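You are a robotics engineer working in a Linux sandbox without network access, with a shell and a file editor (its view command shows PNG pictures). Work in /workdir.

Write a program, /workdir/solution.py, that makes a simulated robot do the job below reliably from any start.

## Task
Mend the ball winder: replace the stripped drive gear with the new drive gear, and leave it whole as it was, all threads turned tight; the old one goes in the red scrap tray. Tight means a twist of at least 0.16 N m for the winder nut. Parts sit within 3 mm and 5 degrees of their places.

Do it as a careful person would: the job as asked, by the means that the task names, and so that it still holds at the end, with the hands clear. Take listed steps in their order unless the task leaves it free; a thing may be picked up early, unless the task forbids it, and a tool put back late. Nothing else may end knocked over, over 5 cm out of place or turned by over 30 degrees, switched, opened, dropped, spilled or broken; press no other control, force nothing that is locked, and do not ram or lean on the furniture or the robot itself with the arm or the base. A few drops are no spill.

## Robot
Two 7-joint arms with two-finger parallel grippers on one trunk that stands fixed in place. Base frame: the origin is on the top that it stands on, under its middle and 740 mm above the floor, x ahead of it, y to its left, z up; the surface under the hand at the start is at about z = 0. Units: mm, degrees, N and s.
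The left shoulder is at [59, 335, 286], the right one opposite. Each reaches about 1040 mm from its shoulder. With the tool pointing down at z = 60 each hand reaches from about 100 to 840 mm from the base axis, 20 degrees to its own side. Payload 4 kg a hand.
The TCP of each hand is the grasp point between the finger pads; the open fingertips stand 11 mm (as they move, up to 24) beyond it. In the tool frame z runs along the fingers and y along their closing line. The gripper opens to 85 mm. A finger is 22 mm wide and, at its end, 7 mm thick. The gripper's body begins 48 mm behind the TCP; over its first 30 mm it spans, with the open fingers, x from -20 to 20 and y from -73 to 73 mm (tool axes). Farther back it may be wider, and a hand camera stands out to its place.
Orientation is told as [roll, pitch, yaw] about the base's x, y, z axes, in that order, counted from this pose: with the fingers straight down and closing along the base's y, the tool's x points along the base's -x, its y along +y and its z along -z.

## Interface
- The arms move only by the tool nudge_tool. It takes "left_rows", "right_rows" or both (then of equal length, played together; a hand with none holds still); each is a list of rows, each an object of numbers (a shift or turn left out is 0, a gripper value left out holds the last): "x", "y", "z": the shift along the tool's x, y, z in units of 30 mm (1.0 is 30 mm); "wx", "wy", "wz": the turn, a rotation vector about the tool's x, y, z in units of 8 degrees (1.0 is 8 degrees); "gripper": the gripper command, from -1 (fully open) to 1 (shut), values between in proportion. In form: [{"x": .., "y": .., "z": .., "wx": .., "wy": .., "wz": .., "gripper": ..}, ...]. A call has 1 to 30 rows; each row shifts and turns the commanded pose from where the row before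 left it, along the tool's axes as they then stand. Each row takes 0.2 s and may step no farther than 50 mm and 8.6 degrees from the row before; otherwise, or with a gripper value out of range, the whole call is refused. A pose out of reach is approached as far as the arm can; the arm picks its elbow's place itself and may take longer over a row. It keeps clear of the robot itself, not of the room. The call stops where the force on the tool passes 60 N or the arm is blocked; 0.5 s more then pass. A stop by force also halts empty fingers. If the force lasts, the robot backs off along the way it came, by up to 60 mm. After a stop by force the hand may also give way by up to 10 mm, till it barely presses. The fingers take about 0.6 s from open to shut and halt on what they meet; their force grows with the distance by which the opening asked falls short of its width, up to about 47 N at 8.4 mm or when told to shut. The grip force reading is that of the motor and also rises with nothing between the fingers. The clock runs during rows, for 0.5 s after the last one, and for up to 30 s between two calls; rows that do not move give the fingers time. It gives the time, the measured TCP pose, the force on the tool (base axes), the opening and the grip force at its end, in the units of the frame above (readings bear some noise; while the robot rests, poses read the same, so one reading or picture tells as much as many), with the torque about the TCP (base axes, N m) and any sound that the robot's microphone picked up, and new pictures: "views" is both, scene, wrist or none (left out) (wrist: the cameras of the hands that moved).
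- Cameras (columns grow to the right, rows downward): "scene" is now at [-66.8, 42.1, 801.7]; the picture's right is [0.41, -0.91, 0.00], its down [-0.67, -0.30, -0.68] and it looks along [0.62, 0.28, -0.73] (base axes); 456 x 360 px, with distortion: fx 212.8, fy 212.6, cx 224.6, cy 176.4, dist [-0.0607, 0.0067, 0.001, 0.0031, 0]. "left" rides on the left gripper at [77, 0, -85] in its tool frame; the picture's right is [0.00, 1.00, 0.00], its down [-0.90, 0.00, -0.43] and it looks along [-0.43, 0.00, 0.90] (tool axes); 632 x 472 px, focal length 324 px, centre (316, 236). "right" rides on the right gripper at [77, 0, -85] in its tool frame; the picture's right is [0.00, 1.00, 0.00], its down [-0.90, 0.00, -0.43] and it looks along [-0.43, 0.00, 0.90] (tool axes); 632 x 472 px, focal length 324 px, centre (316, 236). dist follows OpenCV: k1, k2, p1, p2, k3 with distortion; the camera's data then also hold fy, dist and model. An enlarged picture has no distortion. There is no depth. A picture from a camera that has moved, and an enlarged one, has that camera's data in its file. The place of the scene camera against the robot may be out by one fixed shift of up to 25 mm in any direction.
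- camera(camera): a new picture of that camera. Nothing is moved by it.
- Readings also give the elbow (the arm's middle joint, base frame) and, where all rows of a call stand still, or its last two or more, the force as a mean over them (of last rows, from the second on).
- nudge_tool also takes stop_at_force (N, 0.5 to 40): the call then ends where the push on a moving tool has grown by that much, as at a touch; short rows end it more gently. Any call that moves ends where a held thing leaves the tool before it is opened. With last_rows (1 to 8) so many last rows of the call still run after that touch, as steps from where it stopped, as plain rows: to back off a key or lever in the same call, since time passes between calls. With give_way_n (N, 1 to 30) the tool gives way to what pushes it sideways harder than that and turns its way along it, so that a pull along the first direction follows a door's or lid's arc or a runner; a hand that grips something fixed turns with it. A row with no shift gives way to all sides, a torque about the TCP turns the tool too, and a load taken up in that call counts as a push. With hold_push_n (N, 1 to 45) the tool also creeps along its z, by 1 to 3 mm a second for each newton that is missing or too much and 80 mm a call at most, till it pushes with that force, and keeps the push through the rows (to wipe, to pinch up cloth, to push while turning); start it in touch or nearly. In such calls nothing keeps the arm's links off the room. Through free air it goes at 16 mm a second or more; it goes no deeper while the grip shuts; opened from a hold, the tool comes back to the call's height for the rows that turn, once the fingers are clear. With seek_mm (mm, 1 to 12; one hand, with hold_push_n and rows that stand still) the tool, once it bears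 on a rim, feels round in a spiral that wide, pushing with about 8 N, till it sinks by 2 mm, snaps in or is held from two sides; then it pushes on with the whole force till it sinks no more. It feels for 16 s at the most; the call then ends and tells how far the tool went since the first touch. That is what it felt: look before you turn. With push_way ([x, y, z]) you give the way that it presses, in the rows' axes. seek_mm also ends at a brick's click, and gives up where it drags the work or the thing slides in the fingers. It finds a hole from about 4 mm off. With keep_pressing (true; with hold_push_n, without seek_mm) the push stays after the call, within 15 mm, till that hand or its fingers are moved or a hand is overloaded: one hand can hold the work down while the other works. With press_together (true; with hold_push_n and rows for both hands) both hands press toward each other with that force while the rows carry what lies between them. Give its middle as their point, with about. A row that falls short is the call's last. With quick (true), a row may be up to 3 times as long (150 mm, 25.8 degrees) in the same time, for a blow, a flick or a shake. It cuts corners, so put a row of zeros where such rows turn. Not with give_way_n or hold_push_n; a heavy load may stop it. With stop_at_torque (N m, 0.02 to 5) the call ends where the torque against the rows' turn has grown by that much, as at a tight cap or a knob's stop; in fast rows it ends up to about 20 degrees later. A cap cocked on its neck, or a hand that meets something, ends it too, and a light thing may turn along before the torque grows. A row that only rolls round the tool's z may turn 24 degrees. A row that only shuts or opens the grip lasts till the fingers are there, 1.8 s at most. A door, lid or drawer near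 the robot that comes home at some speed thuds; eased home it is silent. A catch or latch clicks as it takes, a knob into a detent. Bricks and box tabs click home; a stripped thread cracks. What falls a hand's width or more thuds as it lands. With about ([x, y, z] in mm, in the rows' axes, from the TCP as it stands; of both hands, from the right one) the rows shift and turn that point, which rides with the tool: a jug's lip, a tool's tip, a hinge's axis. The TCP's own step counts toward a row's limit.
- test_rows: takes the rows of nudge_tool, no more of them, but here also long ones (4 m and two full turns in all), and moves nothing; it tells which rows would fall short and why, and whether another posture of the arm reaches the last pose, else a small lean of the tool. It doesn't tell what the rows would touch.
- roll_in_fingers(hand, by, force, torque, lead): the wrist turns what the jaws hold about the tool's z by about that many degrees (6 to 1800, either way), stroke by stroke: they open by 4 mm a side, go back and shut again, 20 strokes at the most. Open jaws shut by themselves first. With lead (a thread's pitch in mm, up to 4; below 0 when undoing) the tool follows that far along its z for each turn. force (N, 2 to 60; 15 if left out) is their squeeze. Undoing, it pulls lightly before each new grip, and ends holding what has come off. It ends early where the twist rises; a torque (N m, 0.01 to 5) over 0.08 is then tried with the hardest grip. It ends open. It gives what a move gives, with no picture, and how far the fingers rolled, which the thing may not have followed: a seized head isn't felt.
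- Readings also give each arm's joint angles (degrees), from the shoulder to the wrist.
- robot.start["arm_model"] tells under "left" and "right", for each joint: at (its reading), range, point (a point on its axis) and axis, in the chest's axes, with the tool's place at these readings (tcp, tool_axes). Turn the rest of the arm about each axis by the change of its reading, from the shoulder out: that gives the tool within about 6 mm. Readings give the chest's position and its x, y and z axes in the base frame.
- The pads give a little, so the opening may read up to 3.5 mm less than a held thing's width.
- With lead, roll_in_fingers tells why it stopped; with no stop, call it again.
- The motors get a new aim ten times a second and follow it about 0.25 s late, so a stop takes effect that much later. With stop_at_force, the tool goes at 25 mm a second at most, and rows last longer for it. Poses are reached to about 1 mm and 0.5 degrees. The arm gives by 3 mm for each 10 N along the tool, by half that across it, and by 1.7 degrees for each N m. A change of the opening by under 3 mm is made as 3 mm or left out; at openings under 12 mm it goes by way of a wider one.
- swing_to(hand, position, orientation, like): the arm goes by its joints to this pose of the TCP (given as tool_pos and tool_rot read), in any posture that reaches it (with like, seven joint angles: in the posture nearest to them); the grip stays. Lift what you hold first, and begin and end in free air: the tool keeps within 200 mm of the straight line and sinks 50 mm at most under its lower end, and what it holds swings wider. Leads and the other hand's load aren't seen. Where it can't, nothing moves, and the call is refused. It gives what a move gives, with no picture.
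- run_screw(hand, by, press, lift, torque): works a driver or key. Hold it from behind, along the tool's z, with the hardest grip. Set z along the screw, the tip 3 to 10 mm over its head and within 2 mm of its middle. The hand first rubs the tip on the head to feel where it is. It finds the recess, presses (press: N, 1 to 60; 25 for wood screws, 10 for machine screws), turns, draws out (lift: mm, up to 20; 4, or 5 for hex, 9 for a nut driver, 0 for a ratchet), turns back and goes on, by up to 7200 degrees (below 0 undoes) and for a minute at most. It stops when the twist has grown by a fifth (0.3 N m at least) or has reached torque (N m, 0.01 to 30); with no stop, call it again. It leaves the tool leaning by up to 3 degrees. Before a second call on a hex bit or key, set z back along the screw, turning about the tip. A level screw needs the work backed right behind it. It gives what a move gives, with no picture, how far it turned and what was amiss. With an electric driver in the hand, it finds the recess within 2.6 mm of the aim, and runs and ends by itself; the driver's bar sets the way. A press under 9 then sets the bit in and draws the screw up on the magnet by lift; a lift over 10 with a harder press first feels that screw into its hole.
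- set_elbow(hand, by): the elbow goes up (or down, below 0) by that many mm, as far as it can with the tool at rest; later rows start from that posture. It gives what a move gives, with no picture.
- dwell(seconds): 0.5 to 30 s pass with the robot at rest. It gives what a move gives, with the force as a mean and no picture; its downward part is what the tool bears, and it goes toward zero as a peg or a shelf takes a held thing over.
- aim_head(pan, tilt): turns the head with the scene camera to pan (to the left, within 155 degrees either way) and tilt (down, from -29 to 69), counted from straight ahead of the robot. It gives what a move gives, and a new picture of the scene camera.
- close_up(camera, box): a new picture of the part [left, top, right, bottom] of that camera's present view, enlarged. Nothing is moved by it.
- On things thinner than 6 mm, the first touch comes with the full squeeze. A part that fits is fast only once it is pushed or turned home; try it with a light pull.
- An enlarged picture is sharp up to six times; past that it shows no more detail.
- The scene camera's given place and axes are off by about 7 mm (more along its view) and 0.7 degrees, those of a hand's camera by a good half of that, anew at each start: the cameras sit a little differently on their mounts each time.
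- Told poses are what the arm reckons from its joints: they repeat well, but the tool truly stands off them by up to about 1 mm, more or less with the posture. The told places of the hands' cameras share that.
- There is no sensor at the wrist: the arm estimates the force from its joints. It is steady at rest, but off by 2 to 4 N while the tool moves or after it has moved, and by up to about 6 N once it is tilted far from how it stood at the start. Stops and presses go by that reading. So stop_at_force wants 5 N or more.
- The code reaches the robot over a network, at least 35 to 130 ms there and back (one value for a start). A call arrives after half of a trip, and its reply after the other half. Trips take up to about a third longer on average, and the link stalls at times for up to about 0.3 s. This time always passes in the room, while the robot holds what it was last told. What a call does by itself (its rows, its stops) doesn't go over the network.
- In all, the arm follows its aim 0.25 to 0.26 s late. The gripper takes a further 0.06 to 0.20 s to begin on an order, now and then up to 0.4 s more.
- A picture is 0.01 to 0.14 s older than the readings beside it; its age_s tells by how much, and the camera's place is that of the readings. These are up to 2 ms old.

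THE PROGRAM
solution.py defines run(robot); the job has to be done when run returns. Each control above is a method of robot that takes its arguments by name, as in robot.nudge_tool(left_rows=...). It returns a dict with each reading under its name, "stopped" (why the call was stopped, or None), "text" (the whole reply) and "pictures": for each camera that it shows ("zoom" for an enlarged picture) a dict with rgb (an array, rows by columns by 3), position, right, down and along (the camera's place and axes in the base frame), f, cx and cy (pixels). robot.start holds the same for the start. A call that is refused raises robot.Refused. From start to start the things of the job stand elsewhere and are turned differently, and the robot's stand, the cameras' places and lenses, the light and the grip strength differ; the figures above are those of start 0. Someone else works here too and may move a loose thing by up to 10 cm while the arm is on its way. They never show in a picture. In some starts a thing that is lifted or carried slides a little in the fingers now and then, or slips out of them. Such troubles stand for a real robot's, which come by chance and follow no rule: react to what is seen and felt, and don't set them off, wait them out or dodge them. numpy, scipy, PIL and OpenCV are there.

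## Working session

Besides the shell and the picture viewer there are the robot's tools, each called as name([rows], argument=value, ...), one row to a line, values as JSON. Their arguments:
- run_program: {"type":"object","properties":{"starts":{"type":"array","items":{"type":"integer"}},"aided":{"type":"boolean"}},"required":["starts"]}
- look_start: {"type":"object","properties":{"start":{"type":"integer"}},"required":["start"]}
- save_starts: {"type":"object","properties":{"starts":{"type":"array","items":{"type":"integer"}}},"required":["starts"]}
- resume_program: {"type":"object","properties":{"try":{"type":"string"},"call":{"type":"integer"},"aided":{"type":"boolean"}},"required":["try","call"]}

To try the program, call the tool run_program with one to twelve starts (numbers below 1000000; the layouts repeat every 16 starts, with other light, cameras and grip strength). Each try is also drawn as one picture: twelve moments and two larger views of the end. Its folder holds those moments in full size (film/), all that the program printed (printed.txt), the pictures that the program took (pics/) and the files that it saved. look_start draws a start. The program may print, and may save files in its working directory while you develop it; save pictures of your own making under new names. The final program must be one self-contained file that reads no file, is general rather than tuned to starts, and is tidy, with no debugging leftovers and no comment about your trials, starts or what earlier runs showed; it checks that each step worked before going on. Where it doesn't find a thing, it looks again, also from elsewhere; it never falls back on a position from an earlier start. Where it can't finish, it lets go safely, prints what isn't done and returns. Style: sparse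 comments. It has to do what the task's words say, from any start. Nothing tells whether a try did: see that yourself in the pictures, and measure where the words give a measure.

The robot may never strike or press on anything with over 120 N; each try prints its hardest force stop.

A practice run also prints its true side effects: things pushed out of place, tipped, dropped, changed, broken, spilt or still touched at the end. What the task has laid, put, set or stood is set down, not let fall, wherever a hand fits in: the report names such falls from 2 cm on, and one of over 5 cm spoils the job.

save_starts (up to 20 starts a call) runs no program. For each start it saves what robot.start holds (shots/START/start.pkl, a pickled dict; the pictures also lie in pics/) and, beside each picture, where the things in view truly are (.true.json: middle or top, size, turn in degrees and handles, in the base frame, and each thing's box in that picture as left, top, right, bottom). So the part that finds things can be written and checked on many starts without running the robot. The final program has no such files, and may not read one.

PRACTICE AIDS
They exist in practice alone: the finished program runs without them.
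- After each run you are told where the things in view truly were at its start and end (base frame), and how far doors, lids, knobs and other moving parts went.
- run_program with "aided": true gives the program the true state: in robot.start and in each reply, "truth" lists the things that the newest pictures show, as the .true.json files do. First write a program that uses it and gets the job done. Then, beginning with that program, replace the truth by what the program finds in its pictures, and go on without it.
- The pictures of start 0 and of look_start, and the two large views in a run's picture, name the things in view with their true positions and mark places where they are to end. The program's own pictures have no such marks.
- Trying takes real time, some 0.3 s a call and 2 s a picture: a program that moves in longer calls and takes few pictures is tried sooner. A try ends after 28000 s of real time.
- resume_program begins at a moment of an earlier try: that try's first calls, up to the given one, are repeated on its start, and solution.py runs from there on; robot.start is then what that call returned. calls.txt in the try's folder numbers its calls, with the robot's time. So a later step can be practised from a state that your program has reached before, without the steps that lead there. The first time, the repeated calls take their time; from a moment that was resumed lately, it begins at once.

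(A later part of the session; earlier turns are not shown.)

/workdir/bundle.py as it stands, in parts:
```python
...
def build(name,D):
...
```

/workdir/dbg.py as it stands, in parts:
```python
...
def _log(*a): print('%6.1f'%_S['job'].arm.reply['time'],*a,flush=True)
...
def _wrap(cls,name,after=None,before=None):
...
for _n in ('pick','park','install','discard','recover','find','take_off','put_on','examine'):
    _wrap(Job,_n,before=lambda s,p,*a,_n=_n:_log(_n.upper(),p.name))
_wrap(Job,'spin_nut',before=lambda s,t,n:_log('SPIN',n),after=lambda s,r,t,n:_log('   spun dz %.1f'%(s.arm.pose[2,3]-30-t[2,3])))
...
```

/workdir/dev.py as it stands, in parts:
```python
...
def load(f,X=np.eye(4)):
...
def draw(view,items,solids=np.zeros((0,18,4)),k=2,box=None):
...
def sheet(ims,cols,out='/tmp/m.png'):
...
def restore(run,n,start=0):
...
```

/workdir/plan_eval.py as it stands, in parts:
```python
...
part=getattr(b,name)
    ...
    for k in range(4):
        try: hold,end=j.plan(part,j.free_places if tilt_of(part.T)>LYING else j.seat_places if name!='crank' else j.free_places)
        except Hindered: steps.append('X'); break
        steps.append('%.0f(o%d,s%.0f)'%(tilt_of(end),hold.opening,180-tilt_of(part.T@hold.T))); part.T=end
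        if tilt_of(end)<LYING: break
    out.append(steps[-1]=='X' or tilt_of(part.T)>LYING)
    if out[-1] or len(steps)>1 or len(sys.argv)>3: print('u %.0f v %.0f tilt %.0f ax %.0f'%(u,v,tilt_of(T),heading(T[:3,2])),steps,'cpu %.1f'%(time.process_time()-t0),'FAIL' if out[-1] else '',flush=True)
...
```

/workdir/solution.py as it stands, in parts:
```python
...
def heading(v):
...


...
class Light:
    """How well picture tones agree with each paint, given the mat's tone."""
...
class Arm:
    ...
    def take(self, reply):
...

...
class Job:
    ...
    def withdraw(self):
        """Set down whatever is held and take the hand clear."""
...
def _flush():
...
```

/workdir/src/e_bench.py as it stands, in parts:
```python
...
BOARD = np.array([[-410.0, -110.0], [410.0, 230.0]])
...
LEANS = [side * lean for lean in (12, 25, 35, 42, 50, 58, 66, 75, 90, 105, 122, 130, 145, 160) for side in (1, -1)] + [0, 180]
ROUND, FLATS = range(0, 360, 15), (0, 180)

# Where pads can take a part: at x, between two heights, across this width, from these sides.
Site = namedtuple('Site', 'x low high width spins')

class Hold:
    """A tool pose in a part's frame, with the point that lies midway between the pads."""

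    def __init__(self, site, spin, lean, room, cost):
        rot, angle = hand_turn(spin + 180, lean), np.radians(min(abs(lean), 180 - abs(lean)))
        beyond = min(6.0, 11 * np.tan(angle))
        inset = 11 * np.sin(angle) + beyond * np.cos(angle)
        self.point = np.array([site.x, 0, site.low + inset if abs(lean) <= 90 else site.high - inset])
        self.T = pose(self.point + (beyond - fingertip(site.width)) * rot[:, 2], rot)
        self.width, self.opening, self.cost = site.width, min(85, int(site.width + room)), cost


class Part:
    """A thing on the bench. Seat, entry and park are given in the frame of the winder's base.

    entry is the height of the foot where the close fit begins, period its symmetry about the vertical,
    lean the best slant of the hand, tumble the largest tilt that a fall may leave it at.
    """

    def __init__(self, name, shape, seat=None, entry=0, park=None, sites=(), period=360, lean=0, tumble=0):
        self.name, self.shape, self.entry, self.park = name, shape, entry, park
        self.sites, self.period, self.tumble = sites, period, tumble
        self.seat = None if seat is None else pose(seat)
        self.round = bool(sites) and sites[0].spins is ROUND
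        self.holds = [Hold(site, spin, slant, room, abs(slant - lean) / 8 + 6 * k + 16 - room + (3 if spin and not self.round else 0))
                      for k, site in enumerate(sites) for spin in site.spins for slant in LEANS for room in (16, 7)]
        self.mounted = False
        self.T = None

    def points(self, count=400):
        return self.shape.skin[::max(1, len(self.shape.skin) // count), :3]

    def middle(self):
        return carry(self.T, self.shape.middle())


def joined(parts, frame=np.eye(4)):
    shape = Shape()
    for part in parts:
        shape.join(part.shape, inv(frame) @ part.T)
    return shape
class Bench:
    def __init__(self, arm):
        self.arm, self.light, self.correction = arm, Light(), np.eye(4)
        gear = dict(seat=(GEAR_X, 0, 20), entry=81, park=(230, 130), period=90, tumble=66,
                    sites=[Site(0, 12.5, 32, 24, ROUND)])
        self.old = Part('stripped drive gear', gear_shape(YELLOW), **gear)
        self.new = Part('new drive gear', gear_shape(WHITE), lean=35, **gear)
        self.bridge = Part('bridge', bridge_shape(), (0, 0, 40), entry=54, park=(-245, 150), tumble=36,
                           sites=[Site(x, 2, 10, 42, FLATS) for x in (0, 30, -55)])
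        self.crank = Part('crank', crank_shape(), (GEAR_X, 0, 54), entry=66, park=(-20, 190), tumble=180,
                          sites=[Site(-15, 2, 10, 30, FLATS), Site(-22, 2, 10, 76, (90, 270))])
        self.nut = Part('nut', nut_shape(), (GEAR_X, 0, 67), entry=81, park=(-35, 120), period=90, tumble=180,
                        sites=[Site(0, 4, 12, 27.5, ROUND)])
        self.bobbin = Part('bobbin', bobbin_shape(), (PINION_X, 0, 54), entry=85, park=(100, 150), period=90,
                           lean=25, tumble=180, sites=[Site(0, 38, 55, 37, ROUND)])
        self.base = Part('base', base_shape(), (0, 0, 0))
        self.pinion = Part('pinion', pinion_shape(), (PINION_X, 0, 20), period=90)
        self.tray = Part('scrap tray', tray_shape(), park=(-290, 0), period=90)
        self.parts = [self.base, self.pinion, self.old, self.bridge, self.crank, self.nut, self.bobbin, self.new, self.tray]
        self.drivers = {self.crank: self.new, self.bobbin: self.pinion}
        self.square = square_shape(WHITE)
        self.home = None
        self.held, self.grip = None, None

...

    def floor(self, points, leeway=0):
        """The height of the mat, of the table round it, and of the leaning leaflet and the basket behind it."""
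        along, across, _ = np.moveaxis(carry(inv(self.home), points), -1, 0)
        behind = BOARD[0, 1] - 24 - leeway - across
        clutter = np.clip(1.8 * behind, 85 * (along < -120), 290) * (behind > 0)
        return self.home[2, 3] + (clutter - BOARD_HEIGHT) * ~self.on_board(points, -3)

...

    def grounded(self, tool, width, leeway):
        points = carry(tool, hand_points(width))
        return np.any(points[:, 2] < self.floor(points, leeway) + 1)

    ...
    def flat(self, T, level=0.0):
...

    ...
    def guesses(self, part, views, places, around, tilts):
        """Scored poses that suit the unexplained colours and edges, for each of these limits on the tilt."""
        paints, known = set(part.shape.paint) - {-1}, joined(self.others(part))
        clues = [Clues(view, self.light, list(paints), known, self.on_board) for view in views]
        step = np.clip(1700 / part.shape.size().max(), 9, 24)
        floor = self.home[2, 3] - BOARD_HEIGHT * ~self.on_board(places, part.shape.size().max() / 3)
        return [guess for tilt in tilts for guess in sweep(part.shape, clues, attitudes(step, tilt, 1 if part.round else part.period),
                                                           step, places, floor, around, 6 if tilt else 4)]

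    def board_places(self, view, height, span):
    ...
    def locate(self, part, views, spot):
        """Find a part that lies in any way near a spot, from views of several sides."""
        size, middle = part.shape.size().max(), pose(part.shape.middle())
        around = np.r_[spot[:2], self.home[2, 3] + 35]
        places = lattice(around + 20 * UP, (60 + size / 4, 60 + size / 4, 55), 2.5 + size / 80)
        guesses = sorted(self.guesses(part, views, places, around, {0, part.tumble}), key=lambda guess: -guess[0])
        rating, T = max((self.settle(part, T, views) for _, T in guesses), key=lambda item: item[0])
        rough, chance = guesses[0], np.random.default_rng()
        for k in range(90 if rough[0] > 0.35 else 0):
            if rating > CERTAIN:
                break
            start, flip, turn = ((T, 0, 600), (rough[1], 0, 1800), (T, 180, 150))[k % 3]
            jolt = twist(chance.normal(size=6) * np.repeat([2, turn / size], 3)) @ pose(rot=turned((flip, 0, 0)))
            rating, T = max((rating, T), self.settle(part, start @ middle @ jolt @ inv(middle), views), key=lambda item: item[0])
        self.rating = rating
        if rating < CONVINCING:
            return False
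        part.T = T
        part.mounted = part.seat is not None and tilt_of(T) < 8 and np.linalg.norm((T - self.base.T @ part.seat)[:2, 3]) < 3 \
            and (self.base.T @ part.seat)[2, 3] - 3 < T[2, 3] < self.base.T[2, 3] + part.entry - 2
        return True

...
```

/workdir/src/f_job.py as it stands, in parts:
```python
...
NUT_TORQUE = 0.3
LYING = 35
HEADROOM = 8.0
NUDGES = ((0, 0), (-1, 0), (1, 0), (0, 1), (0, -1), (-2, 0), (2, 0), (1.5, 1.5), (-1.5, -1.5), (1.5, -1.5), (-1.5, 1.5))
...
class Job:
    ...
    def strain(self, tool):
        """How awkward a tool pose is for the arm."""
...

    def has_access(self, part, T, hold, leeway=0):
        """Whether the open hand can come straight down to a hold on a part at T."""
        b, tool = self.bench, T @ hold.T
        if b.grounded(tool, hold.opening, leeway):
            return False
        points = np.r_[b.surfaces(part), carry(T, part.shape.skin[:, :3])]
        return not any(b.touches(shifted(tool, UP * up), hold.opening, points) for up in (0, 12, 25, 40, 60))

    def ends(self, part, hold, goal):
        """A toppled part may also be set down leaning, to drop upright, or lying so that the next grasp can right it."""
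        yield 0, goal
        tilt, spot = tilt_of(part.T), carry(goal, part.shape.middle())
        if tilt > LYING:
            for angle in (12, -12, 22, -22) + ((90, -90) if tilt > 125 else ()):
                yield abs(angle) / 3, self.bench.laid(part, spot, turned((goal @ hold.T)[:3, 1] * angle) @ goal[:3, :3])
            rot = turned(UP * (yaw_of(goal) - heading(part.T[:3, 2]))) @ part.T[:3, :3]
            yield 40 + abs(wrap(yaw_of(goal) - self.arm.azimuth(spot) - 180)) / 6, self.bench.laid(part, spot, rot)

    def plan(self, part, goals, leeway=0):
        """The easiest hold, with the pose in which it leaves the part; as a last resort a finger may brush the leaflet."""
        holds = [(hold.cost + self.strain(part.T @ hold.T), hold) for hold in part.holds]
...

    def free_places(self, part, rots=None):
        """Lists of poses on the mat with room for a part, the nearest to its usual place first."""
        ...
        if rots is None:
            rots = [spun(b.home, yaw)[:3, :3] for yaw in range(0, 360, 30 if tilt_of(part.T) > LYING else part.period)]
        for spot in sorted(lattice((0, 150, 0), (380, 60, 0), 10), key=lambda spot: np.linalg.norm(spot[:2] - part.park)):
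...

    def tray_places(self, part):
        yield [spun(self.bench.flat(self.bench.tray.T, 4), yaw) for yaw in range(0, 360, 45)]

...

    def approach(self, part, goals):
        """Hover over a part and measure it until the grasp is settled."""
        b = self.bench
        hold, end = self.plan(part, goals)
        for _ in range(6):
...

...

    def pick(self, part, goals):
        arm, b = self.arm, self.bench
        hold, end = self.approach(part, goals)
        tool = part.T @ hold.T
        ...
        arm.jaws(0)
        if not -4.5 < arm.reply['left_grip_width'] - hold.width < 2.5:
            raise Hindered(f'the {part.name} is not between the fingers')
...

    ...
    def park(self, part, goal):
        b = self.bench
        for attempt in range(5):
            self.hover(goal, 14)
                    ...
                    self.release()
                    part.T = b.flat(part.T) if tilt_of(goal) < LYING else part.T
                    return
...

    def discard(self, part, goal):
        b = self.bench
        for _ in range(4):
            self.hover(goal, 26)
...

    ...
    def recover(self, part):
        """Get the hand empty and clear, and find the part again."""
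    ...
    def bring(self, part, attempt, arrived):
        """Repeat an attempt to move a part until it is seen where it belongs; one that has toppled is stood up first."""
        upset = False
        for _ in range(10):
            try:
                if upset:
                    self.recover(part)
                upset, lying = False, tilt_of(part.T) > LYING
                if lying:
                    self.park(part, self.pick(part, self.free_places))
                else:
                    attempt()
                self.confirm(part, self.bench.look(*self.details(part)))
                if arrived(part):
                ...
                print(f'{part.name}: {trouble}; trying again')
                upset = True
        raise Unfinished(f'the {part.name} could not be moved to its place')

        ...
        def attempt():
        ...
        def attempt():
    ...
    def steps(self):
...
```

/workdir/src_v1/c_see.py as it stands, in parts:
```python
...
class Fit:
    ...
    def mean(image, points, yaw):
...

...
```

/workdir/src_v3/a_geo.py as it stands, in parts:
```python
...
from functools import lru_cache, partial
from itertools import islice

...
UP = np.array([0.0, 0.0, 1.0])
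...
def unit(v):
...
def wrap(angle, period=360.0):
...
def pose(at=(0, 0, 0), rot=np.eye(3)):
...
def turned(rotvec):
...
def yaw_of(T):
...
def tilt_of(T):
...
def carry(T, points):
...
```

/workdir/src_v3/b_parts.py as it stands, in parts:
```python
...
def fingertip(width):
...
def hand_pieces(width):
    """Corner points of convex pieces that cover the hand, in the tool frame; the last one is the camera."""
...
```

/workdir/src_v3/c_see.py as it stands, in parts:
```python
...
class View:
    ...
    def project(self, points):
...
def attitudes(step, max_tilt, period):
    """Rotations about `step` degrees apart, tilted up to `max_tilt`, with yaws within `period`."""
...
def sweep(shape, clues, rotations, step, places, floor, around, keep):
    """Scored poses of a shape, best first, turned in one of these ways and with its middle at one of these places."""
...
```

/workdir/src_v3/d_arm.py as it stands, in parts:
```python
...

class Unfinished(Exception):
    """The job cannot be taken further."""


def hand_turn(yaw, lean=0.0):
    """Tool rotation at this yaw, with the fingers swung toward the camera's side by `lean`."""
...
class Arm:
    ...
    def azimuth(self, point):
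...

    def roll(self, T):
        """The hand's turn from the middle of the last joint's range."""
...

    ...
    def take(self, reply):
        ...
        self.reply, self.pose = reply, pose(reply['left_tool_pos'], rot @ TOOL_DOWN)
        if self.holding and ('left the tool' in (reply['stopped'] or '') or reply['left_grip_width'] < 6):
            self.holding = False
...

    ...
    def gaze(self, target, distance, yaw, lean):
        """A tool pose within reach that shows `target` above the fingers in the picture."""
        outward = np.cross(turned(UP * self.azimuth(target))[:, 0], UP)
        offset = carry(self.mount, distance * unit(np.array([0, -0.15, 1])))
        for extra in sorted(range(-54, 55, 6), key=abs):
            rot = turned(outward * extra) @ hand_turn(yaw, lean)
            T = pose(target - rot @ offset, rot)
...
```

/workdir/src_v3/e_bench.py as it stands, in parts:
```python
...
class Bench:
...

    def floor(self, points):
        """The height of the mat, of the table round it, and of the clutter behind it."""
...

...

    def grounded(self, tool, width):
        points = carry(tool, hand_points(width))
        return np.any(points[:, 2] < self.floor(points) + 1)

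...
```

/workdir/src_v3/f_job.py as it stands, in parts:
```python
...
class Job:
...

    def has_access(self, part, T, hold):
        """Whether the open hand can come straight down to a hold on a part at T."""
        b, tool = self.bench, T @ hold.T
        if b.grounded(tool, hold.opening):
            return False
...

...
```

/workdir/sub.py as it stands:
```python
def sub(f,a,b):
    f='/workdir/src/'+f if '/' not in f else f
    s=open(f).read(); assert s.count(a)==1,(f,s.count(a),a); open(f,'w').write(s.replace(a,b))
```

```bash
cd /workdir && cat > /tmp/e.py <<'EOF'
exec(open('/workdir/sub.py').read())
# drop the leeway again
sub('e_bench.py','    def floor(self, points, leeway=0):','    def floor(self, points):')
sub('e_bench.py','behind = BOARD[0, 1] - 24 - leeway - across','behind = BOARD[0, 1] - 24 - across')
sub('e_bench.py','def grounded(self, tool, width, leeway):','def grounded(self, tool, width):')
sub('e_bench.py','self.floor(points, leeway)','self.floor(points)')
sub('f_job.py','def has_access(self, part, T, hold, leeway=0):','def has_access(self, part, T, hold):')
sub('f_job.py','b.grounded(tool, hold.opening, leeway)','b.grounded(tool, hold.opening)')
s=open('/workdir/src/f_job.py').read()
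a=s.index("    def plan(self"); z=s.index("    def free_places(")
sub('f_job.py',s[a:z],'''    def plan(self, part, goals, rough):
        """The easiest hold, with the pose in which it leaves the part."""
        holds = rough_holds(part, self.arm.outward(part.middle())) if rough else part.holds
        holds = [(hold.cost + self.strain(part.T @ hold.T), hold) for hold in holds]
        holds = [(cost, hold) for cost, hold in sorted(holds, key=lambda item: item[0]) if cost < np.inf]
        reachable = lru_cache(None)(partial(self.has_access, part, part.T))
        if rough:
            holds = list(islice(((cost, hold) for cost, hold in holds if reachable(hold)), 20))
        for poses in islice(goals(part), 10):
            ways = [(cost + extra + self.strain(end @ hold.T), hold, end)
                    for cost, hold in holds for goal in poses for extra, end in self.ends(part, hold, goal)]
            ways = (way for way in sorted(ways, key=lambda way: way[0]) if way[0] < np.inf and reachable(way[1]))
            for _, hold, end in islice(ways, 120):
                if self.has_access(part, end, hold):
                    return hold, end
            holds = [(cost, hold) for cost, hold in holds if reachable(hold)]
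        raise Awkward(f'there is no way to take the {part.name}')

''')
sub('f_job.py','''        tilt, spot = tilt_of(part.T), carry(goal, part.shape.middle())
        if tilt > LYING:
            for angle in (12, -12, 22, -22) + ((90, -90) if tilt > 125 else ()):
''','''        if part.toppled() and tilt_of(goal) < 1:
            spot = carry(goal, part.shape.middle())
            for angle in (12, -12, 22, -22) + ((90, -90) if tilt_of(part.T) > 125 else ()):
''')
sub('f_job.py','30 if tilt_of(part.T) > LYING else part.period','30 if part.toppled() else part.period')
sub('f_job.py','''    def tray_places(self, part):''','''    def open_places(self, part):
        """Free places for a part that stays tilted as it is."""
        level = turned(UP * wrap(yaw_of(self.bench.home) - yaw_of(part.T), 180)) @ part.T[:3, :3]
        return self.free_places(part, [turned(UP * yaw) @ level for yaw in range(0, 360, 45)])

    def tray_places(self, part):''')
sub('f_job.py','''    def approach(self, part, goals):''','''    def approach(self, part, goals, rough):''')
s=open('/workdir/src/f_job.py').read()
s=s.replace('self.plan(part, goals)','self.plan(part, goals, rough)'); open('/workdir/src/f_job.py','w').write(s)
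sub('f_job.py','''    def pick(self, part, goals):
        arm, b = self.arm, self.bench
        hold, end = self.approach(part, goals)''','''    def pick(self, part, goals, rough=False):
        arm, b = self.arm, self.bench
        hold, end = self.approach(part, goals, rough)''')
sub('f_job.py','''        if not -4.5 < arm.reply['left_grip_width'] - hold.width < 2.5:''','''        if not (2 if rough else hold.width - 4.5) < arm.reply['left_grip_width'] < hold.width + 2.5:''')
sub('f_job.py','''        """Repeat an attempt to move a part until it is seen where it belongs; one that has toppled is stood up first."""
        upset = False
        for _ in range(10):
            try:
                if upset:
                    self.recover(part)
                upset, lying = False, tilt_of(part.T) > LYING
                if lying:
                    self.park(part, self.pick(part, self.free_places))
                else:
                    attempt()
''','''        """Repeat an attempt to move a part until it is seen where it belongs.

        A part that is awkward to take is first shifted into the open, and one that has toppled is stood up.
        """
        upset = None
        for _ in range(12):
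            try:
                if upset:
                    self.recover(part)
                awkward, upset = isinstance(upset, Awkward), None
                if awkward:
                    self.park(part, self.pick(part, self.open_places, rough=True))
                elif part.toppled():
                    self.park(part, self.pick(part, self.free_places))
                else:
                    attempt()
''')
sub('f_job.py','''                upset = True
''','''                upset = trouble
''')
sub('f_job.py','LYING = 35\n','')
sub('f_job.py',"part.T = b.flat(part.T) if tilt_of(goal) < LYING else part.T","part.T = part.T if part.toppled() else b.flat(part.T)")
sub('d_arm.py','''class Unfinished(Exception):''','''class Awkward(Hindered):
    """A part lies where none of its usual holds can be reached."""


class Unfinished(Exception):''')
sub('d_arm.py',"reply['left_grip_width'] < 6","reply['left_grip_width'] < 2")
sub('d_arm.py','''    def roll(self, T):''','''    def outward(self, point):
        """The axis that swings the fingers away from the shoulder."""
        return np.cross(turned(UP * self.azimuth(point))[:, 0], UP)

    def roll(self, T):''')
sub('d_arm.py','''        outward = np.cross(turned(UP * self.azimuth(target))[:, 0], UP)
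''','')
sub('d_arm.py','turned(outward * extra)','turned(self.outward(target) * extra)')
s=open('/workdir/src/e_bench.py').read()
a=s.index("class Hold:"); z=s.index("class Part:")
sub('e_bench.py',s[a:z],'''class Hold:
    """A tool pose in a part's frame, from the point midway between the pads and how far the fingertips pass it."""

    def __init__(self, point, rot, beyond, width, room, cost):
        self.T = pose(point + (beyond - fingertip(width)) * rot[:, 2], rot)
        self.point, self.width, self.opening, self.cost = point, width, min(85, int(width + room)), cost + 16 - room


def site_holds(site, best_lean, cost):
    for spin, lean, room in product(site.spins, LEANS, ROOMS):
        angle = np.radians(min(abs(lean), 180 - abs(lean)))
        beyond = min(6.0, 11 * np.tan(angle))
        inset = 11 * np.sin(angle) + beyond * np.cos(angle)
        point = np.array([site.x, 0, site.low + inset if abs(lean) <= 90 else site.high - inset])
        yield Hold(point, hand_turn(spin + 180, lean), beyond, site.width, room,
                   cost + abs(lean - best_lean) / 8 + (3 if spin and site.spins is not ROUND else 0))


def rough_holds(part, outward):
    """Holds from above on any two opposite spots of a part as it lies."""
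    middle = part.shape.middle()
    points = np.r_[part.shape.skin[:, :3], part.shape.edges[:, :3]] - middle
    for yaw, slant in product(ROUND, (0, 15, 30, 45)):
        rot = part.T[:3, :3].T @ turned(outward * slant) @ hand_turn(yaw)
        local = points @ rot
        for x in np.linspace(local[:, 0].min(), local[:, 0].max(), 11)[1:-1]:
            near_pads = local[np.abs(local[:, 0] - x) < 14]
            for tip in near_pads[:, 2].min() + np.array([8, 11, 16, 24, 34]):
                wide = near_pads[near_pads[:, 2] < tip + 3]
                pinched = wide[(np.abs(wide[:, 0] - x) < 10) & (wide[:, 2] < tip - 1)]
                width = np.ptp(pinched[:, 1]) if len(pinched) else 0
                if not 5 < width < 74 or np.ptp(wide[:, 1]) > width + 2.5:
                    continue
                left, right = (pinched[np.abs(pinched[:, 1] - y) < 1.2].mean(0) for y in (pinched[:, 1].min(), pinched[:, 1].max()))
                skew, (_, y, z) = np.linalg.norm((right - left)[::2]) / width, (left + right) / 2
                if skew < 0.8:
                    cost = 8 * skew + np.hypot(x, y) / 6 + 30 / (tip - z)
                    yield from (Hold(middle + rot @ (x, y, z), rot, tip - z, width, room, cost) for room in ROOMS)


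''')
sub('e_bench.py','''        self.holds = [Hold(site, spin, slant, room, abs(slant - lean) / 8 + 6 * k + 16 - room + (3 if spin and not self.round else 0))
                      for k, site in enumerate(sites) for spin in site.spins for slant in LEANS for room in (16, 7)]
''','''        self.holds = [hold for k, site in enumerate(sites) for hold in site_holds(site, lean, 6 * k)]
''')
sub('e_bench.py','''    def middle(self):
        return carry(self.T, self.shape.middle())
''','''    def middle(self):
        return carry(self.T, self.shape.middle())

    def toppled(self):
        return self.tumble > 90 and tilt_of(self.T) > 35
''')
sub('e_bench.py',"ROUND, FLATS = range(0, 360, 15), (0, 180)\n","ROUND, FLATS = range(0, 360, 15), (0, 180)\nROOMS = (16, 7)\n")
sub('e_bench.py',"park=(-245, 150), tumble=36,","park=(-245, 150), tumble=54,")
sub('a_geo.py','import islice','import islice, product')
sub('/workdir/dbg.py',"_wrap(Job,_n,before=lambda s,p,*a,_n=_n:_log(_n.upper(),p.name))","_wrap(Job,_n,before=lambda s,p,*a,_n=_n,**k:_log(_n.upper(),p.name,k or ''))")
sub('/workdir/plan_eval.py',"""        try: hold,end=j.plan(part,j.free_places if tilt_of(part.T)>LYING else j.seat_places if name!='crank' else j.free_places)
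        except Hindered: steps.append('X'); break
""","""        rough=False
        try: hold,end=j.plan(part,j.free_places if part.toppled() else j.seat_places if name!='crank' else j.free_places,False)
        except Hindered:
            try: hold,end=j.plan(part,j.open_places,True); rough=True; steps.append('R w%.0f'%hold.width)
            except Hindered: steps.append('X'); break
""")
sub('/workdir/plan_eval.py',"if tilt_of(end)<LYING: break","if not part.toppled() and not rough: break")
sub('/workdir/plan_eval.py',"tilt_of(part.T)>LYING)","part.toppled())")
sub('/workdir/plan_eval.py',"range(4)","range(5)")
EOF
python3 /tmp/e.py; cat > /tmp/t3.py <<'EOF'
exec(open('/workdir/dev.py').read())
ims=[]
for run,n,name,goal in (('026_start6',67,'bridge','seat_places'),('026_start11',66,'old','tray_places'),('026_start13',79,'bridge','seat_places'),('024_start1',112,'bobbin','free_places')):
    j,b,v=restore(run,n,int(run.split('start')[1])); part=getattr(b,name); part.mounted=False
    print(run,j.W(part.T))
    for rough in (False,True):
        t0=time.process_time()
        try:
            hold,end=j.plan(part,j.open_places if rough else getattr(j,goal),rough); tool=part.T@hold.T
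            print('  ',rough,'w %.1f open %d cost %.1f slant %.0f'%(hold.width,hold.opening,hold.cost,180-tilt_of(tool)),'point',hold.point,'end',j.W(end),'cpu %.1f'%(time.process_time()-t0))
            im=draw(v[-1],[(part.shape,part.T)],k=1)
            for piece in hand_pieces(hold.opening)[2:8:3]:
                cv2.polylines(im,[cv2.convexHull(v[-1].project(carry(tool,piece))[0].astype(np.int32))],True,(0,0,255),1)
            ims.append(im)
        except Hindered as e: print('  ',rough,e,'cpu %.1f'%(time.process_time()-t0))
sheet(ims,3)
EOF
python3 /tmp/t3.py
```

```text
026_start6 [-225.9   136.07   -0.47    0.     -0.1     0.08]
   False there is no way to take the bridge cpu 0.4
   True w 47.6 open 63 cost 10.8 slant 0 point [28.7  -0.32  9.22] end [-249.99  150.      0.24    0.     -0.1     0.  ] cpu 0.7
026_start11 [-52.77  -0.18  64.66  35.11 -25.82 -85.36]
   False w 24.0 open 40 cost 0.0 slant 39 point [ 0.   0.  12.5] end [-290.59    0.14    4.     -0.     -0.   -135.08] cpu 0.2
   True there is no way to take the stripped drive gear cpu 3.2
026_start13 [-148.2    94.96   16.7   -51.86    2.25   -4.83]
   False there is no way to take the bridge cpu 0.0
   True w 34.7 open 50 cost 12.5 slant 0 point [-27.87  -0.09   6.09] end [-249.99  145.28   15.42  -51.89   -0.08   -0.04] cpu 0.6
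024_start1 [ 112.11 -132.77   28.08   64.86  -89.85  -32.82]
   False there is no way to take the bobbin cpu 1.1
   True w 7.2 open 23 cost 15.0 slant 30 point [31.91 22.89  2.32] end [120.25 179.25  38.22  91.67 -57.95  -3.26] cpu 0.7
```

View /tmp/m.png

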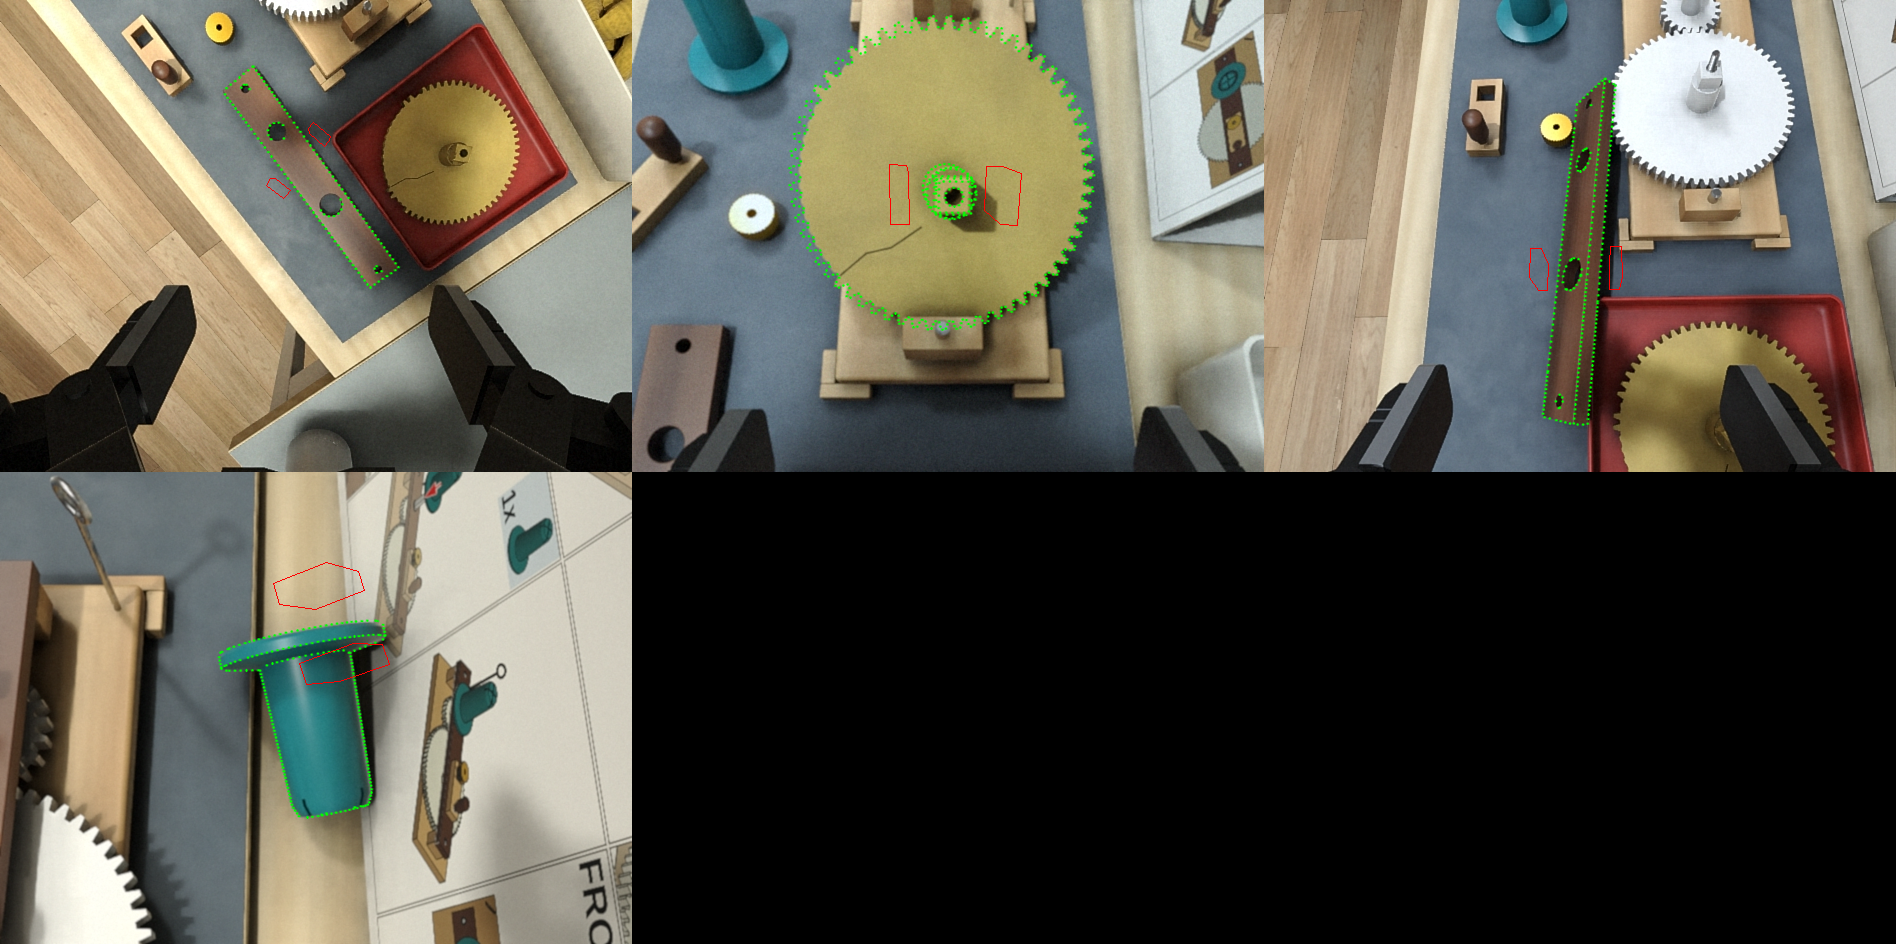

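```bash
cd /workdir && cat > /tmp/e.py <<'EOF'
exec(open('/workdir/sub.py').read())
sub('e_bench.py','''    middle = part.shape.middle()
    points = np.r_[part.shape.skin[:, :3], part.shape.edges[:, :3]] - middle
''','''    middle, along = part.shape.middle(), heading(part.T[:3, 2 if part.round else 0])
    points = np.r_[part.shape.skin[:, :3], part.shape.edges[:, :3]] - middle
''')
sub('e_bench.py','@ hand_turn(yaw)\n        local','@ hand_turn(along + yaw)\n        local')
sub('e_bench.py','> width + 2.5:','> width + 1.5:')
sub('e_bench.py','for x in (0, 30, -55)]','for x in (0, 30, -55, 55)]')
EOF
python3 /tmp/e.py; python3 /tmp/t3.py; (timeout 560 python3 plan_eval.py nut 40 > /tmp/a.txt & (timeout 280 python3 plan_eval.py crank 60) > /tmp/b.txt; wait); grep -h "R w\|FAIL\|fails" /tmp/a.txt /tmp/b.txt
cat > res.py <<'EOF'

# ======== practice only: go on from a logged state
def run(robot):
    class F: start=_pk.load(open('/workdir/shots/0/start.pkl','rb'))
    job=Job(F); job.robot=job.arm.robot=robot; job.arm.take(robot.start); b=job.bench
    d=_pk.load(open('/workdir/runs/RUN/LNUM.pkl','rb'))
    for p in b.parts: p.T,p.mounted,p.seat=d['parts'][p.name]
    b.home,b.correction,b.light=d['home'],d['correction'],Light(*d['light'])
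    try:
        TODO
        job.withdraw()
    except Exception: _tb.print_exc(file=__import__('sys').stdout)
    _flush(); print('\n'*3+'.'*2500)
EOF
cat > mkres.sh <<'EOF'
#!/bin/bash
cd /workdir; ./build.sh dbg; sed "s/RUN/$1/; s/LNUM/L$2/; s/TODO/$3/" res.py >> solution.py; python3 -m py_compile solution.py
EOF
chmod +x mkres.sh; grep -n "no way\|LOOK" runs/026_start13/printed.txt | grep -B3 -m1 "no way" | cut -c1-100;  grep -n "no way\|LOOK" runs/026_start11/printed.txt | grep -B2 -m1 "no way" | cut -c1-100; grep -n "no way\|LOOK" runs/024_start1/printed.txt | grep -B2 -m1 "no way" | cut -c1-100; grep "1172\.\|1171\." runs/024_start1/calls.txt
```

```text
026_start6 [-225.9   136.07   -0.47    0.     -0.1     0.08]
   False w 42.0 open 58 cost 19.5 slant 12 point [55.    0.    6.57] end [ 0.35  0.49 40.01 -0.01  0.06  0.01] cpu 0.1
   True w 41.8 open 57 cost 12.6 slant 0 point [55.21  0.    9.81] end [-249.99  150.      0.24    0.     -0.1     0.  ] cpu 0.5
026_start11 [-52.77  -0.18  64.66  35.11 -25.82 -85.36]
   False w 24.0 open 40 cost 0.0 slant 39 point [ 0.   0.  12.5] end [-290.59    0.14    4.     -0.     -0.   -135.08] cpu 0.2
   True there is no way to take the stripped drive gear cpu 3.3
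026_start13 [-148.2    94.96   16.7   -51.86    2.25   -4.83]
   False there is no way to take the bridge cpu 0.0
   True w 33.0 open 48 cost 12.6 slant 0 point [-27.61  -0.12   6.15] end [-249.99  145.28   15.42  -51.89   -0.08   -0.04] cpu 0.6
024_start1 [ 112.11 -132.77   28.08   64.86  -89.85  -32.82]
   False there is no way to take the bobbin cpu 1.1
   True w 7.4 open 23 cost 14.4 slant 30 point [18.24 30.56  3.  ] end [120.25 179.25  38.22  91.67 -57.95  -3.26] cpu 0.6
u 135 v -121 tilt 90 ax 75 ['R w25', '90(o40,s30)', '0(o43,s48)'] cpu 4.0 
u 109 v -113 tilt 90 ax -31 ['R w26', '90(o42,s45)', '12(o43,s32)'] cpu 3.1 
u -3 v 73 tilt 180 ax 172 ['R w27', '180(o43,s0)', '90(o43,s50)', '22(o34,s24)'] cpu 10.7 
u 135 v 110 tilt 90 ax 90 ['R w15', '90(o31,s0)', '0(o43,s40)'] cpu 3.0 
u 99 v 103 tilt 90 ax -146 ['R w15', '90(o31,s0)', '22(o43,s0)'] cpu 3.5 
u 142 v -127 tilt 0 ax 0 ['X'] cpu 1.3 FAIL
nut fails 1 of 40
u 109 v -113 tilt 151 ax -90 ['R w32', '151(o48,s15)', '90(o46,s21)', '12(o46,s15)'] cpu 1.5 
u 47 v -94 tilt 0 ax 0 ['R w17', '0(o33,s30)', '0(o46,s0)'] cpu 1.3 
u 135 v 103 tilt 90 ax 149 ['R w18', '90(o33,s0)', '0(o85,s48)'] cpu 1.8 
u 155 v -134 tilt 90 ax -69 ['R w18', '90(o34,s30)', '0(o85,s48)'] cpu 1.3 
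u 52 v -118 tilt 90 ax -65 ['R w13', '90(o28,s15)', '0(o85,s48)'] cpu 1.2 
u 152 v -75 tilt 90 ax 131 ['X'] cpu 1.0 FAIL
u -128 v -102 tilt 151 ax -152 ['R w31', '151(o46,s15)', '90(o46,s46)', '12(o46,s40)'] cpu 1.3 
u 149 v 136 tilt 90 ax 165 ['R w55', '90(o71,s15)', '0(o85,s48)'] cpu 1.3 
u 154 v 125 tilt 151 ax 150 ['R w33', '151(o48,s15)', '90(o46,s46)', '12(o46,s40)'] cpu 1.7 
u -129 v -122 tilt 90 ax -74 ['R w13', '90(o29,s30)', '0(o85,s48)'] cpu 1.6 
u 86 v -107 tilt 90 ax -40 ['R w13', '90(o28,s15)', '0(o85,s48)'] cpu 1.2 
u 152 v 118 tilt 90 ax -172 ['R w18', '90(o33,s0)', '0(o85,s48)'] cpu 1.6 
u 152 v 162 tilt 90 ax -100 ['R w12', '90(o27,s0)', '0(o85,s48)'] cpu 1.3 
crank fails 1 of 60
300: 589.7 LOOK L53 [-139.26   87.11  232.55] roll -0 slack 260 cpu 99.2
302: 593.5 LOOK L54 [-124.21  122.68  222.35] roll 54 slack 187 cpu 99.4
303: 597.0 LOOK L55 [-240.23   62.62  186.55] roll 46 slack 397 cpu 99.6
307:bridge: there is no way to take the bridge; trying again
218: 471.4 LOOK L41 [-87.87  96.71 213.  ] roll 121 slack 222 cpu 74.9
219: 476.5 LOOK L42 [-224.34    1.18  186.2 ] roll 50 slack 337 cpu 75.0
223:stripped drive gear: there is no way to take the stripped drive gear; trying again
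580:1168.5 LOOK L105 [ 39.27 -78.03 229.24] roll 25 slack -0 cpu 190.4
581:1172.4 LOOK L106 [ -56.86 -125.61  267.64] roll 46 slack 141 cpu 190.5
585:bobbin: there is no way to take the bobbin; trying again
662 1171.3 s nudge_tool
663 1172.4 s dwell
664 1172.5 s camera
665 1172.6 s close_up
```

```bash
cd /workdir && grep " 597\.[0-9] s" runs/026_start13/calls.txt; grep " 476\.[0-9] s" runs/026_start11/calls.txt; ./mkres.sh 026_start13 056 "job.put_on(b.bridge)"
```

```text
338 597.0 s dwell
339 597.1 s camera
340 597.2 s close_up
257 476.5 s dwell
258 476.5 s camera
259 476.6 s close_up
1797 solution.py
```

resume_program(try="026_start13", call=340, aided=true)

```text
start 13: the program ran to its end; ended at 1463 s after 337 calls; force stops 0; side effects: none; picture: runs/027_start13/film.png
truly, at the start (base frame, mm): new drive gear middle [914.0, 628.0, 34.0], turned 105.0 degrees; winder bridge middle [693.0, 453.0, 57.0], turned -135.0 degrees; winder crank middle [656.0, 415.0, 88.0], turned -135.0 degrees; winder bobbin middle [742.0, 502.0, 103.0], turned -135.0 degrees; winder nut middle [672.0, 431.0, 86.0], turned -135.0 degrees; stripped drive gear middle [672.0, 431.0, 54.0], turned -135.0 degrees; red scrap tray top [488.0, 247.0, 15.0], turned 45.0 degrees; winder board middle [651.0, 495.0, 11.0], turned -135.0 degrees; ball winder base middle [693.0, 453.0, 70.0], turned -135.0 degrees
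truly, at the end (base frame, mm): new drive gear middle [672.0, 431.0, 54.0], turned 135.0 degrees; winder bridge middle [409.0, 381.0, 32.0], turned -135.0 degrees; winder crank middle [545.0, 572.0, 34.0], turned -135.0 degrees; winder bobbin middle [658.0, 630.0, 49.0], turned 75.0 degrees; winder nut middle [579.0, 511.0, 19.0], turned -33.0 degrees; stripped drive gear middle [487.0, 246.0, 38.0], turned -99.0 degrees; red scrap tray top [487.0, 247.0, 15.0], turned 45.0 degrees; scrap tray middle [487.0, 247.0, 22.0], turned -135.0 degrees; winder board middle [651.0, 495.0, 11.0], turned -135.0 degrees; ball winder base middle [693.0, 452.0, 70.0], turned -135.0 degrees; yellow baby jumper middle [681.0, 84.0, 29.0], its own corners (two of the hem, then the upper outer ends) [[702.0, 163.0, 6.0], [649.0, -41.0, 9.0], [738.0, 69.0, 8.0], [731.0, 74.0, 5.0]], the middle of its top edge [747.0, 98.0, 19.0], 21% lying open; finishing basket middle [672.0, 71.0, 40.0], turned -135.0 degrees
.............................................................................................................................................................................................................................................................................................................................................................................................................................................................................................................................................................................................................................................................................................................................................................................................................................................................................................................................................................................................................................................................................................................................................................................................................................................................................................................................................................................................................................................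......................................................................................................................................................................................................................................................................................................................................................................................................................................................................................................................................................................................................................................................................................................................................................................................................................................................................................................................................................................................................................................................................................................................................................
```

```bash
cd /workdir; grep -v "moved\|winder \|^\.\.\." runs/027_start13/printed.txt | cut -c1-170 | head -70
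```

```text
 597.2 PUT_ON bridge 
 597.2 PICK bridge 
bridge: there is no way to take the bridge; trying again
 597.2 RECOVER bridge 
 597.2    release width 84.8
 599.9 FIND bridge 
 599.9 EXAMINE bridge 
 603.0 LOOK L1 [-182.9   124.22  233.25] roll -0 slack 308 cpu 0.8
 605.8    STOP None  F [-1.2, -1.2, 0.1] g 84.8  ['left hand out of reach, approached as far as the arm can: row 10 (row 10: joint 6, 7 at its end (1 is at the shoulder);
 606.8 LOOK L2 [-164.1   163.54  221.95] roll 62 slack 230 cpu 1.0
 610.5 LOOK L3 [-271.42   90.82  196.45] roll 46 slack 402 cpu 1.1
 610.5    locate bridge True [-145.38   93.96   12.53  -50.82    2.39   -4.84] mounted False spot [-148.  100.] ERR [ 3.79 -1.38 -4.33] yaw -0.2 tilt 53
 610.5 PICK bridge {'rough': True}
 610.5    plan bridge lean 51 w 33 slants 0 0 rolls 31 40 end [-250.01  145.35   15.13  -50.86    0.07    0.03]
 644.6 LOOK L4 [-172.15  101.88   63.95] roll 31 slack 278 cpu 40.3
 644.6    conv bridge True score 0.79 seen 473 paint 0.89 share 0.77 [-146.91   94.25   16.68  -52.3     2.17   -4.83]
 644.6    measure bridge True [-146.91   94.25   16.68  -52.3     2.17   -4.83] ERR [ 2.25 -1.   -0.31] yaw -0.1 tilt 53
 651.4 PARK bridge 
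 655.0 LOOK L5 [-277.38  149.94   41.35] roll 40 slack 392 cpu 40.5
 655.0    held bridge False 0.16 change [ 0.  0. -0.] [0. 0. 0.] ERR [ 0.48 -0.13  0.19] yaw 0.1 tilt 90
 658.4    STOP stopped in row 11 (left hand): the force on the tool changed by as much as was asked; the   F [-2.8, 1.2, 1.9] g 11.9  []
 659.2    lower gap 2.4 F [-0.5, 0.6, 1.2] lateral [ 0.41 -2.75]
 659.2    release width 11.9
 662.9 LOOK L6 [-278.44  150.43   72.75] roll 40 slack 389 cpu 40.9
 662.9    conv bridge False score 0.12 seen 320 paint 0.30 share 0.78 [-252.01  146.22    0.26    0.09   -0.01  179.78]
 662.9    measure bridge False [-249.59  145.36    0.      0.      0.      0.09] ERR [  1.69  -4.79 -15.65] yaw 0.1 tilt 90
 662.9 FIND bridge 
 667.3 LOOK L7 [-280.14  169.8   283.95] roll -0 slack 346 cpu 41.0
 667.3    search bridge False ERR [  1.69  -4.79 -15.65] yaw 0.1 tilt 90
 667.3 EXAMINE bridge 
 683.2 LOOK L8 [-286.15  171.15  232.35] roll 0 slack 389 cpu 54.9
 686.8    STOP None  F [2.0, -1.4, -1.0] g 85.3  ['left hand out of reach, approached as far as the arm can: row 14 (row 14: joint 6, 7 at its end (1 is at the shoulder);
 687.8 LOOK L9 [-261.49  223.27  217.15] roll 87 slack 337 cpu 55.0
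 692.1 LOOK L10 [-361.66  124.6   203.85] roll 54 slack 411 cpu 55.2
 692.1    locate bridge False [-249.59  145.36    0.      0.      0.      0.09] mounted False spot [-252.  144.] ERR [  1.69  -4.79 -15.65] yaw 0.1 tilt 90
 692.1 EXAMINE bridge 
 724.9 LOOK L11 [-227.53  173.21  233.05] roll -0 slack 357 cpu 132.4
 728.1    STOP None  F [-1.0, -1.3, -1.1] g 85.3  ['left hand out of reach, approached as far as the arm can: row 12 (row 12: joint 6, 7 at its end (1 is at the shoulder)
 729.1 LOOK L12 [-204.35  221.87  219.65] roll 74 slack 282 cpu 132.5
 733.0 LOOK L13 [-300.07  132.89  205.75] roll 45 slack 414 cpu 132.7
 733.0    locate bridge True [-249.05  154.93   16.8    90.48    0.01    0.09] mounted False spot [-192.  150.] ERR [ 2.24 -1.22 -4.91] yaw 0.1 tilt 90
 733.0 PICK bridge 
bridge: there is no way to take the bridge; trying again
 733.0 RECOVER bridge 
 733.0    release width 85.3
 765.4 FIND bridge 
 765.4 EXAMINE bridge 
 768.2 LOOK L14 [-282.69  175.74  233.95] roll -0 slack 388 cpu 171.1
 771.8    STOP None  F [1.7, 1.0, -0.9] g 85.3  ['left hand out of reach, approached as far as the arm can: row 14 (row 14: joint 6, 7 at its end (1 is at the shoulder); 
 772.9 LOOK L15 [-257.6   229.    217.35] roll 86 slack 334 cpu 171.2
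 777.1 LOOK L16 [-358.76  128.35  204.35] roll 53 slack 414 cpu 171.4
 777.1    locate bridge True [-247.8   143.03   16.79  -89.41    0.06    0.08] mounted False spot [-249.  149.] ERR [ 3.49 -1.13 -4.79] yaw -0.0 tilt 90
 777.1 PICK bridge {'rough': True}
 777.1    plan bridge lean 89 w 12 slants 0 0 rolls 37 37 end [-250.    144.     21.09  -89.41    0.07    0.07]
 811.2 LOOK L17 [-247.82  149.8    68.25] roll 37 slack 364 cpu 223.9
 811.2    conv bridge True score 0.78 seen 444 paint 0.94 share 0.75 [-247.83  143.8    19.16   -2.29 -124.53 -127.99]
 811.2    measure bridge True [-247.83  143.8    19.16   -2.29 -124.53 -127.99] ERR [ 3.46 -0.36 -2.33] yaw 180.0 tilt 90
 811.2    plan bridge lean 88 w 12 slants 0 0 rolls 37 38 end [-250.01  144.     25.66   -2.27 -124.53 -127.98]
 813.5 LOOK L18 [-247.68  149.52   89.35] roll 38 slack 357 cpu 224.4
 813.5    conv bridge True score 0.82 seen 341 paint 0.94 share 0.91 [-248.2   143.3    16.97  -88.9     1.63    1.62]
 813.5    measure bridge True [-248.2   143.3    16.97  -88.9     1.63    1.62] ERR [ 3.09 -0.85 -4.57] yaw -0.0 tilt 90
 813.5    plan bridge lean 89 w 12 slants 0 0 rolls 37 37 end [-250.    144.     25.77  -88.9     1.64    1.61]
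 815.9 LOOK L19 [-247.82  148.53   78.95] roll 37 slack 361 cpu 224.9
 815.9    conv bridge True score 0.77 seen 439 paint 0.94 share 0.87 [-248.17  143.77   18.28   -1.91 -124.34 -128.42]
 815.9    measure bridge True [-248.17  143.77   18.28   -1.91 -124.34 -128.42] ERR [ 3.11 -0.39 -3.18] yaw -180.0 tilt 90
 815.9    plan bridge lean 88 w 13 slants 0 0 rolls 37 37 end [-250.01  144.     24.95   -1.95 -124.36 -128.44]
 821.6 PARK bridge 
 823.5 LOOK L20 [-249.66  149.66   60.55] roll 37 slack 368 cpu 225.4
 823.5    held bridge True 0.65 change [-0.04 -0.53  0.13] [-1.19  0.25 -1.18] ERR [ 1.38  0.18 -2.3 ] yaw 179.9 tilt 90
 826.1    lower gap -0.3 F [0.0, -1.0, -0.2] lateral [ 0.57 -0.3 ]
```

```bash
cd /workdir && cat > /tmp/e.py <<'EOF'
exec(open('/workdir/sub.py').read())
sub('f_job.py','''        """Free places for a part that stays tilted as it is."""
        level = turned(UP * wrap(yaw_of(self.bench.home) - yaw_of(part.T), 180)) @ part.T[:3, :3]
        return self.free_places(part, [turned(UP * yaw) @ level for yaw in range(0, 360, 45)])
''','''        """Free places for a part that stays tilted as it is; a flat one on its edge is leant over, to fall flat."""
        rot = turned(UP * wrap(yaw_of(self.bench.home) - yaw_of(part.T), 180)) @ part.T[:3, :3]
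        if tilt_of(rot) > 60 and not part.toppled():
            rot = turned(unit(np.cross(rot[:, 2], UP)) * 33) @ rot
        return self.free_places(part, [turned(UP * yaw) @ rot for yaw in range(0, 360, 45)])
''')
sub('e_bench.py',"park=(-245, 150), tumble=54,","park=(-245, 150), tumble=90,")
sub('e_bench.py','''        return [guess for tilt in tilts for guess in sweep(part.shape, clues, attitudes(step, tilt, 1 if part.round else part.period),
                                                           step, places, floor, around, 6 if tilt else 4)]
''','''        found, points = [], part.points()
        for tilt in tilts:
            rotations = [rot for rot in attitudes(step, tilt, 1 if part.round else part.period) if np.ptp(points @ rot[2]) < 140]
            found += sweep(part.shape, clues, rotations, step, places, floor, around, 6 if tilt else 4)
        return sorted(found, key=lambda guess: -guess[0])
''')
sub('e_bench.py',"guesses = sorted(self.guesses(part, views, places, around, {0, part.tumble}), key=lambda guess: -guess[0])","guesses = self.guesses(part, views, places, around, {0, part.tumble})")
sub('e_bench.py',"(T, 180, 150))[k % 3]","(T, 180, 150))[k % (3 if part.tumble > 90 else 2)]")
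sub('/workdir/res.py',"open('/workdir/shots/0/start.pkl','rb')","open('/workdir/shots/%d/start.pkl'%int('RUN'.split('start')[1]),'rb')")
sub('/workdir/res.py',"print('\\n'*3+'.'*2500)","print(' '*2600+'.')")
EOF
python3 /tmp/e.py; python3 loc_eval.py 5 28 27; ./mkres.sh 026_start13 056 "job.put_on(b.bridge)"
```

```text
5 024_start1 39 bridge there True err 0.4 tilt 27/27 axis 138 cpu 37.8 0.64 
28 024_start2 65 bridge there True err 0.7 tilt 32/32 axis 140 cpu 40.2 0.79 
27 024_start2 55 new drive gear there True err 0.2 tilt 41/41 axis 145 cpu 5.5 0.81 
1802 solution.py
```

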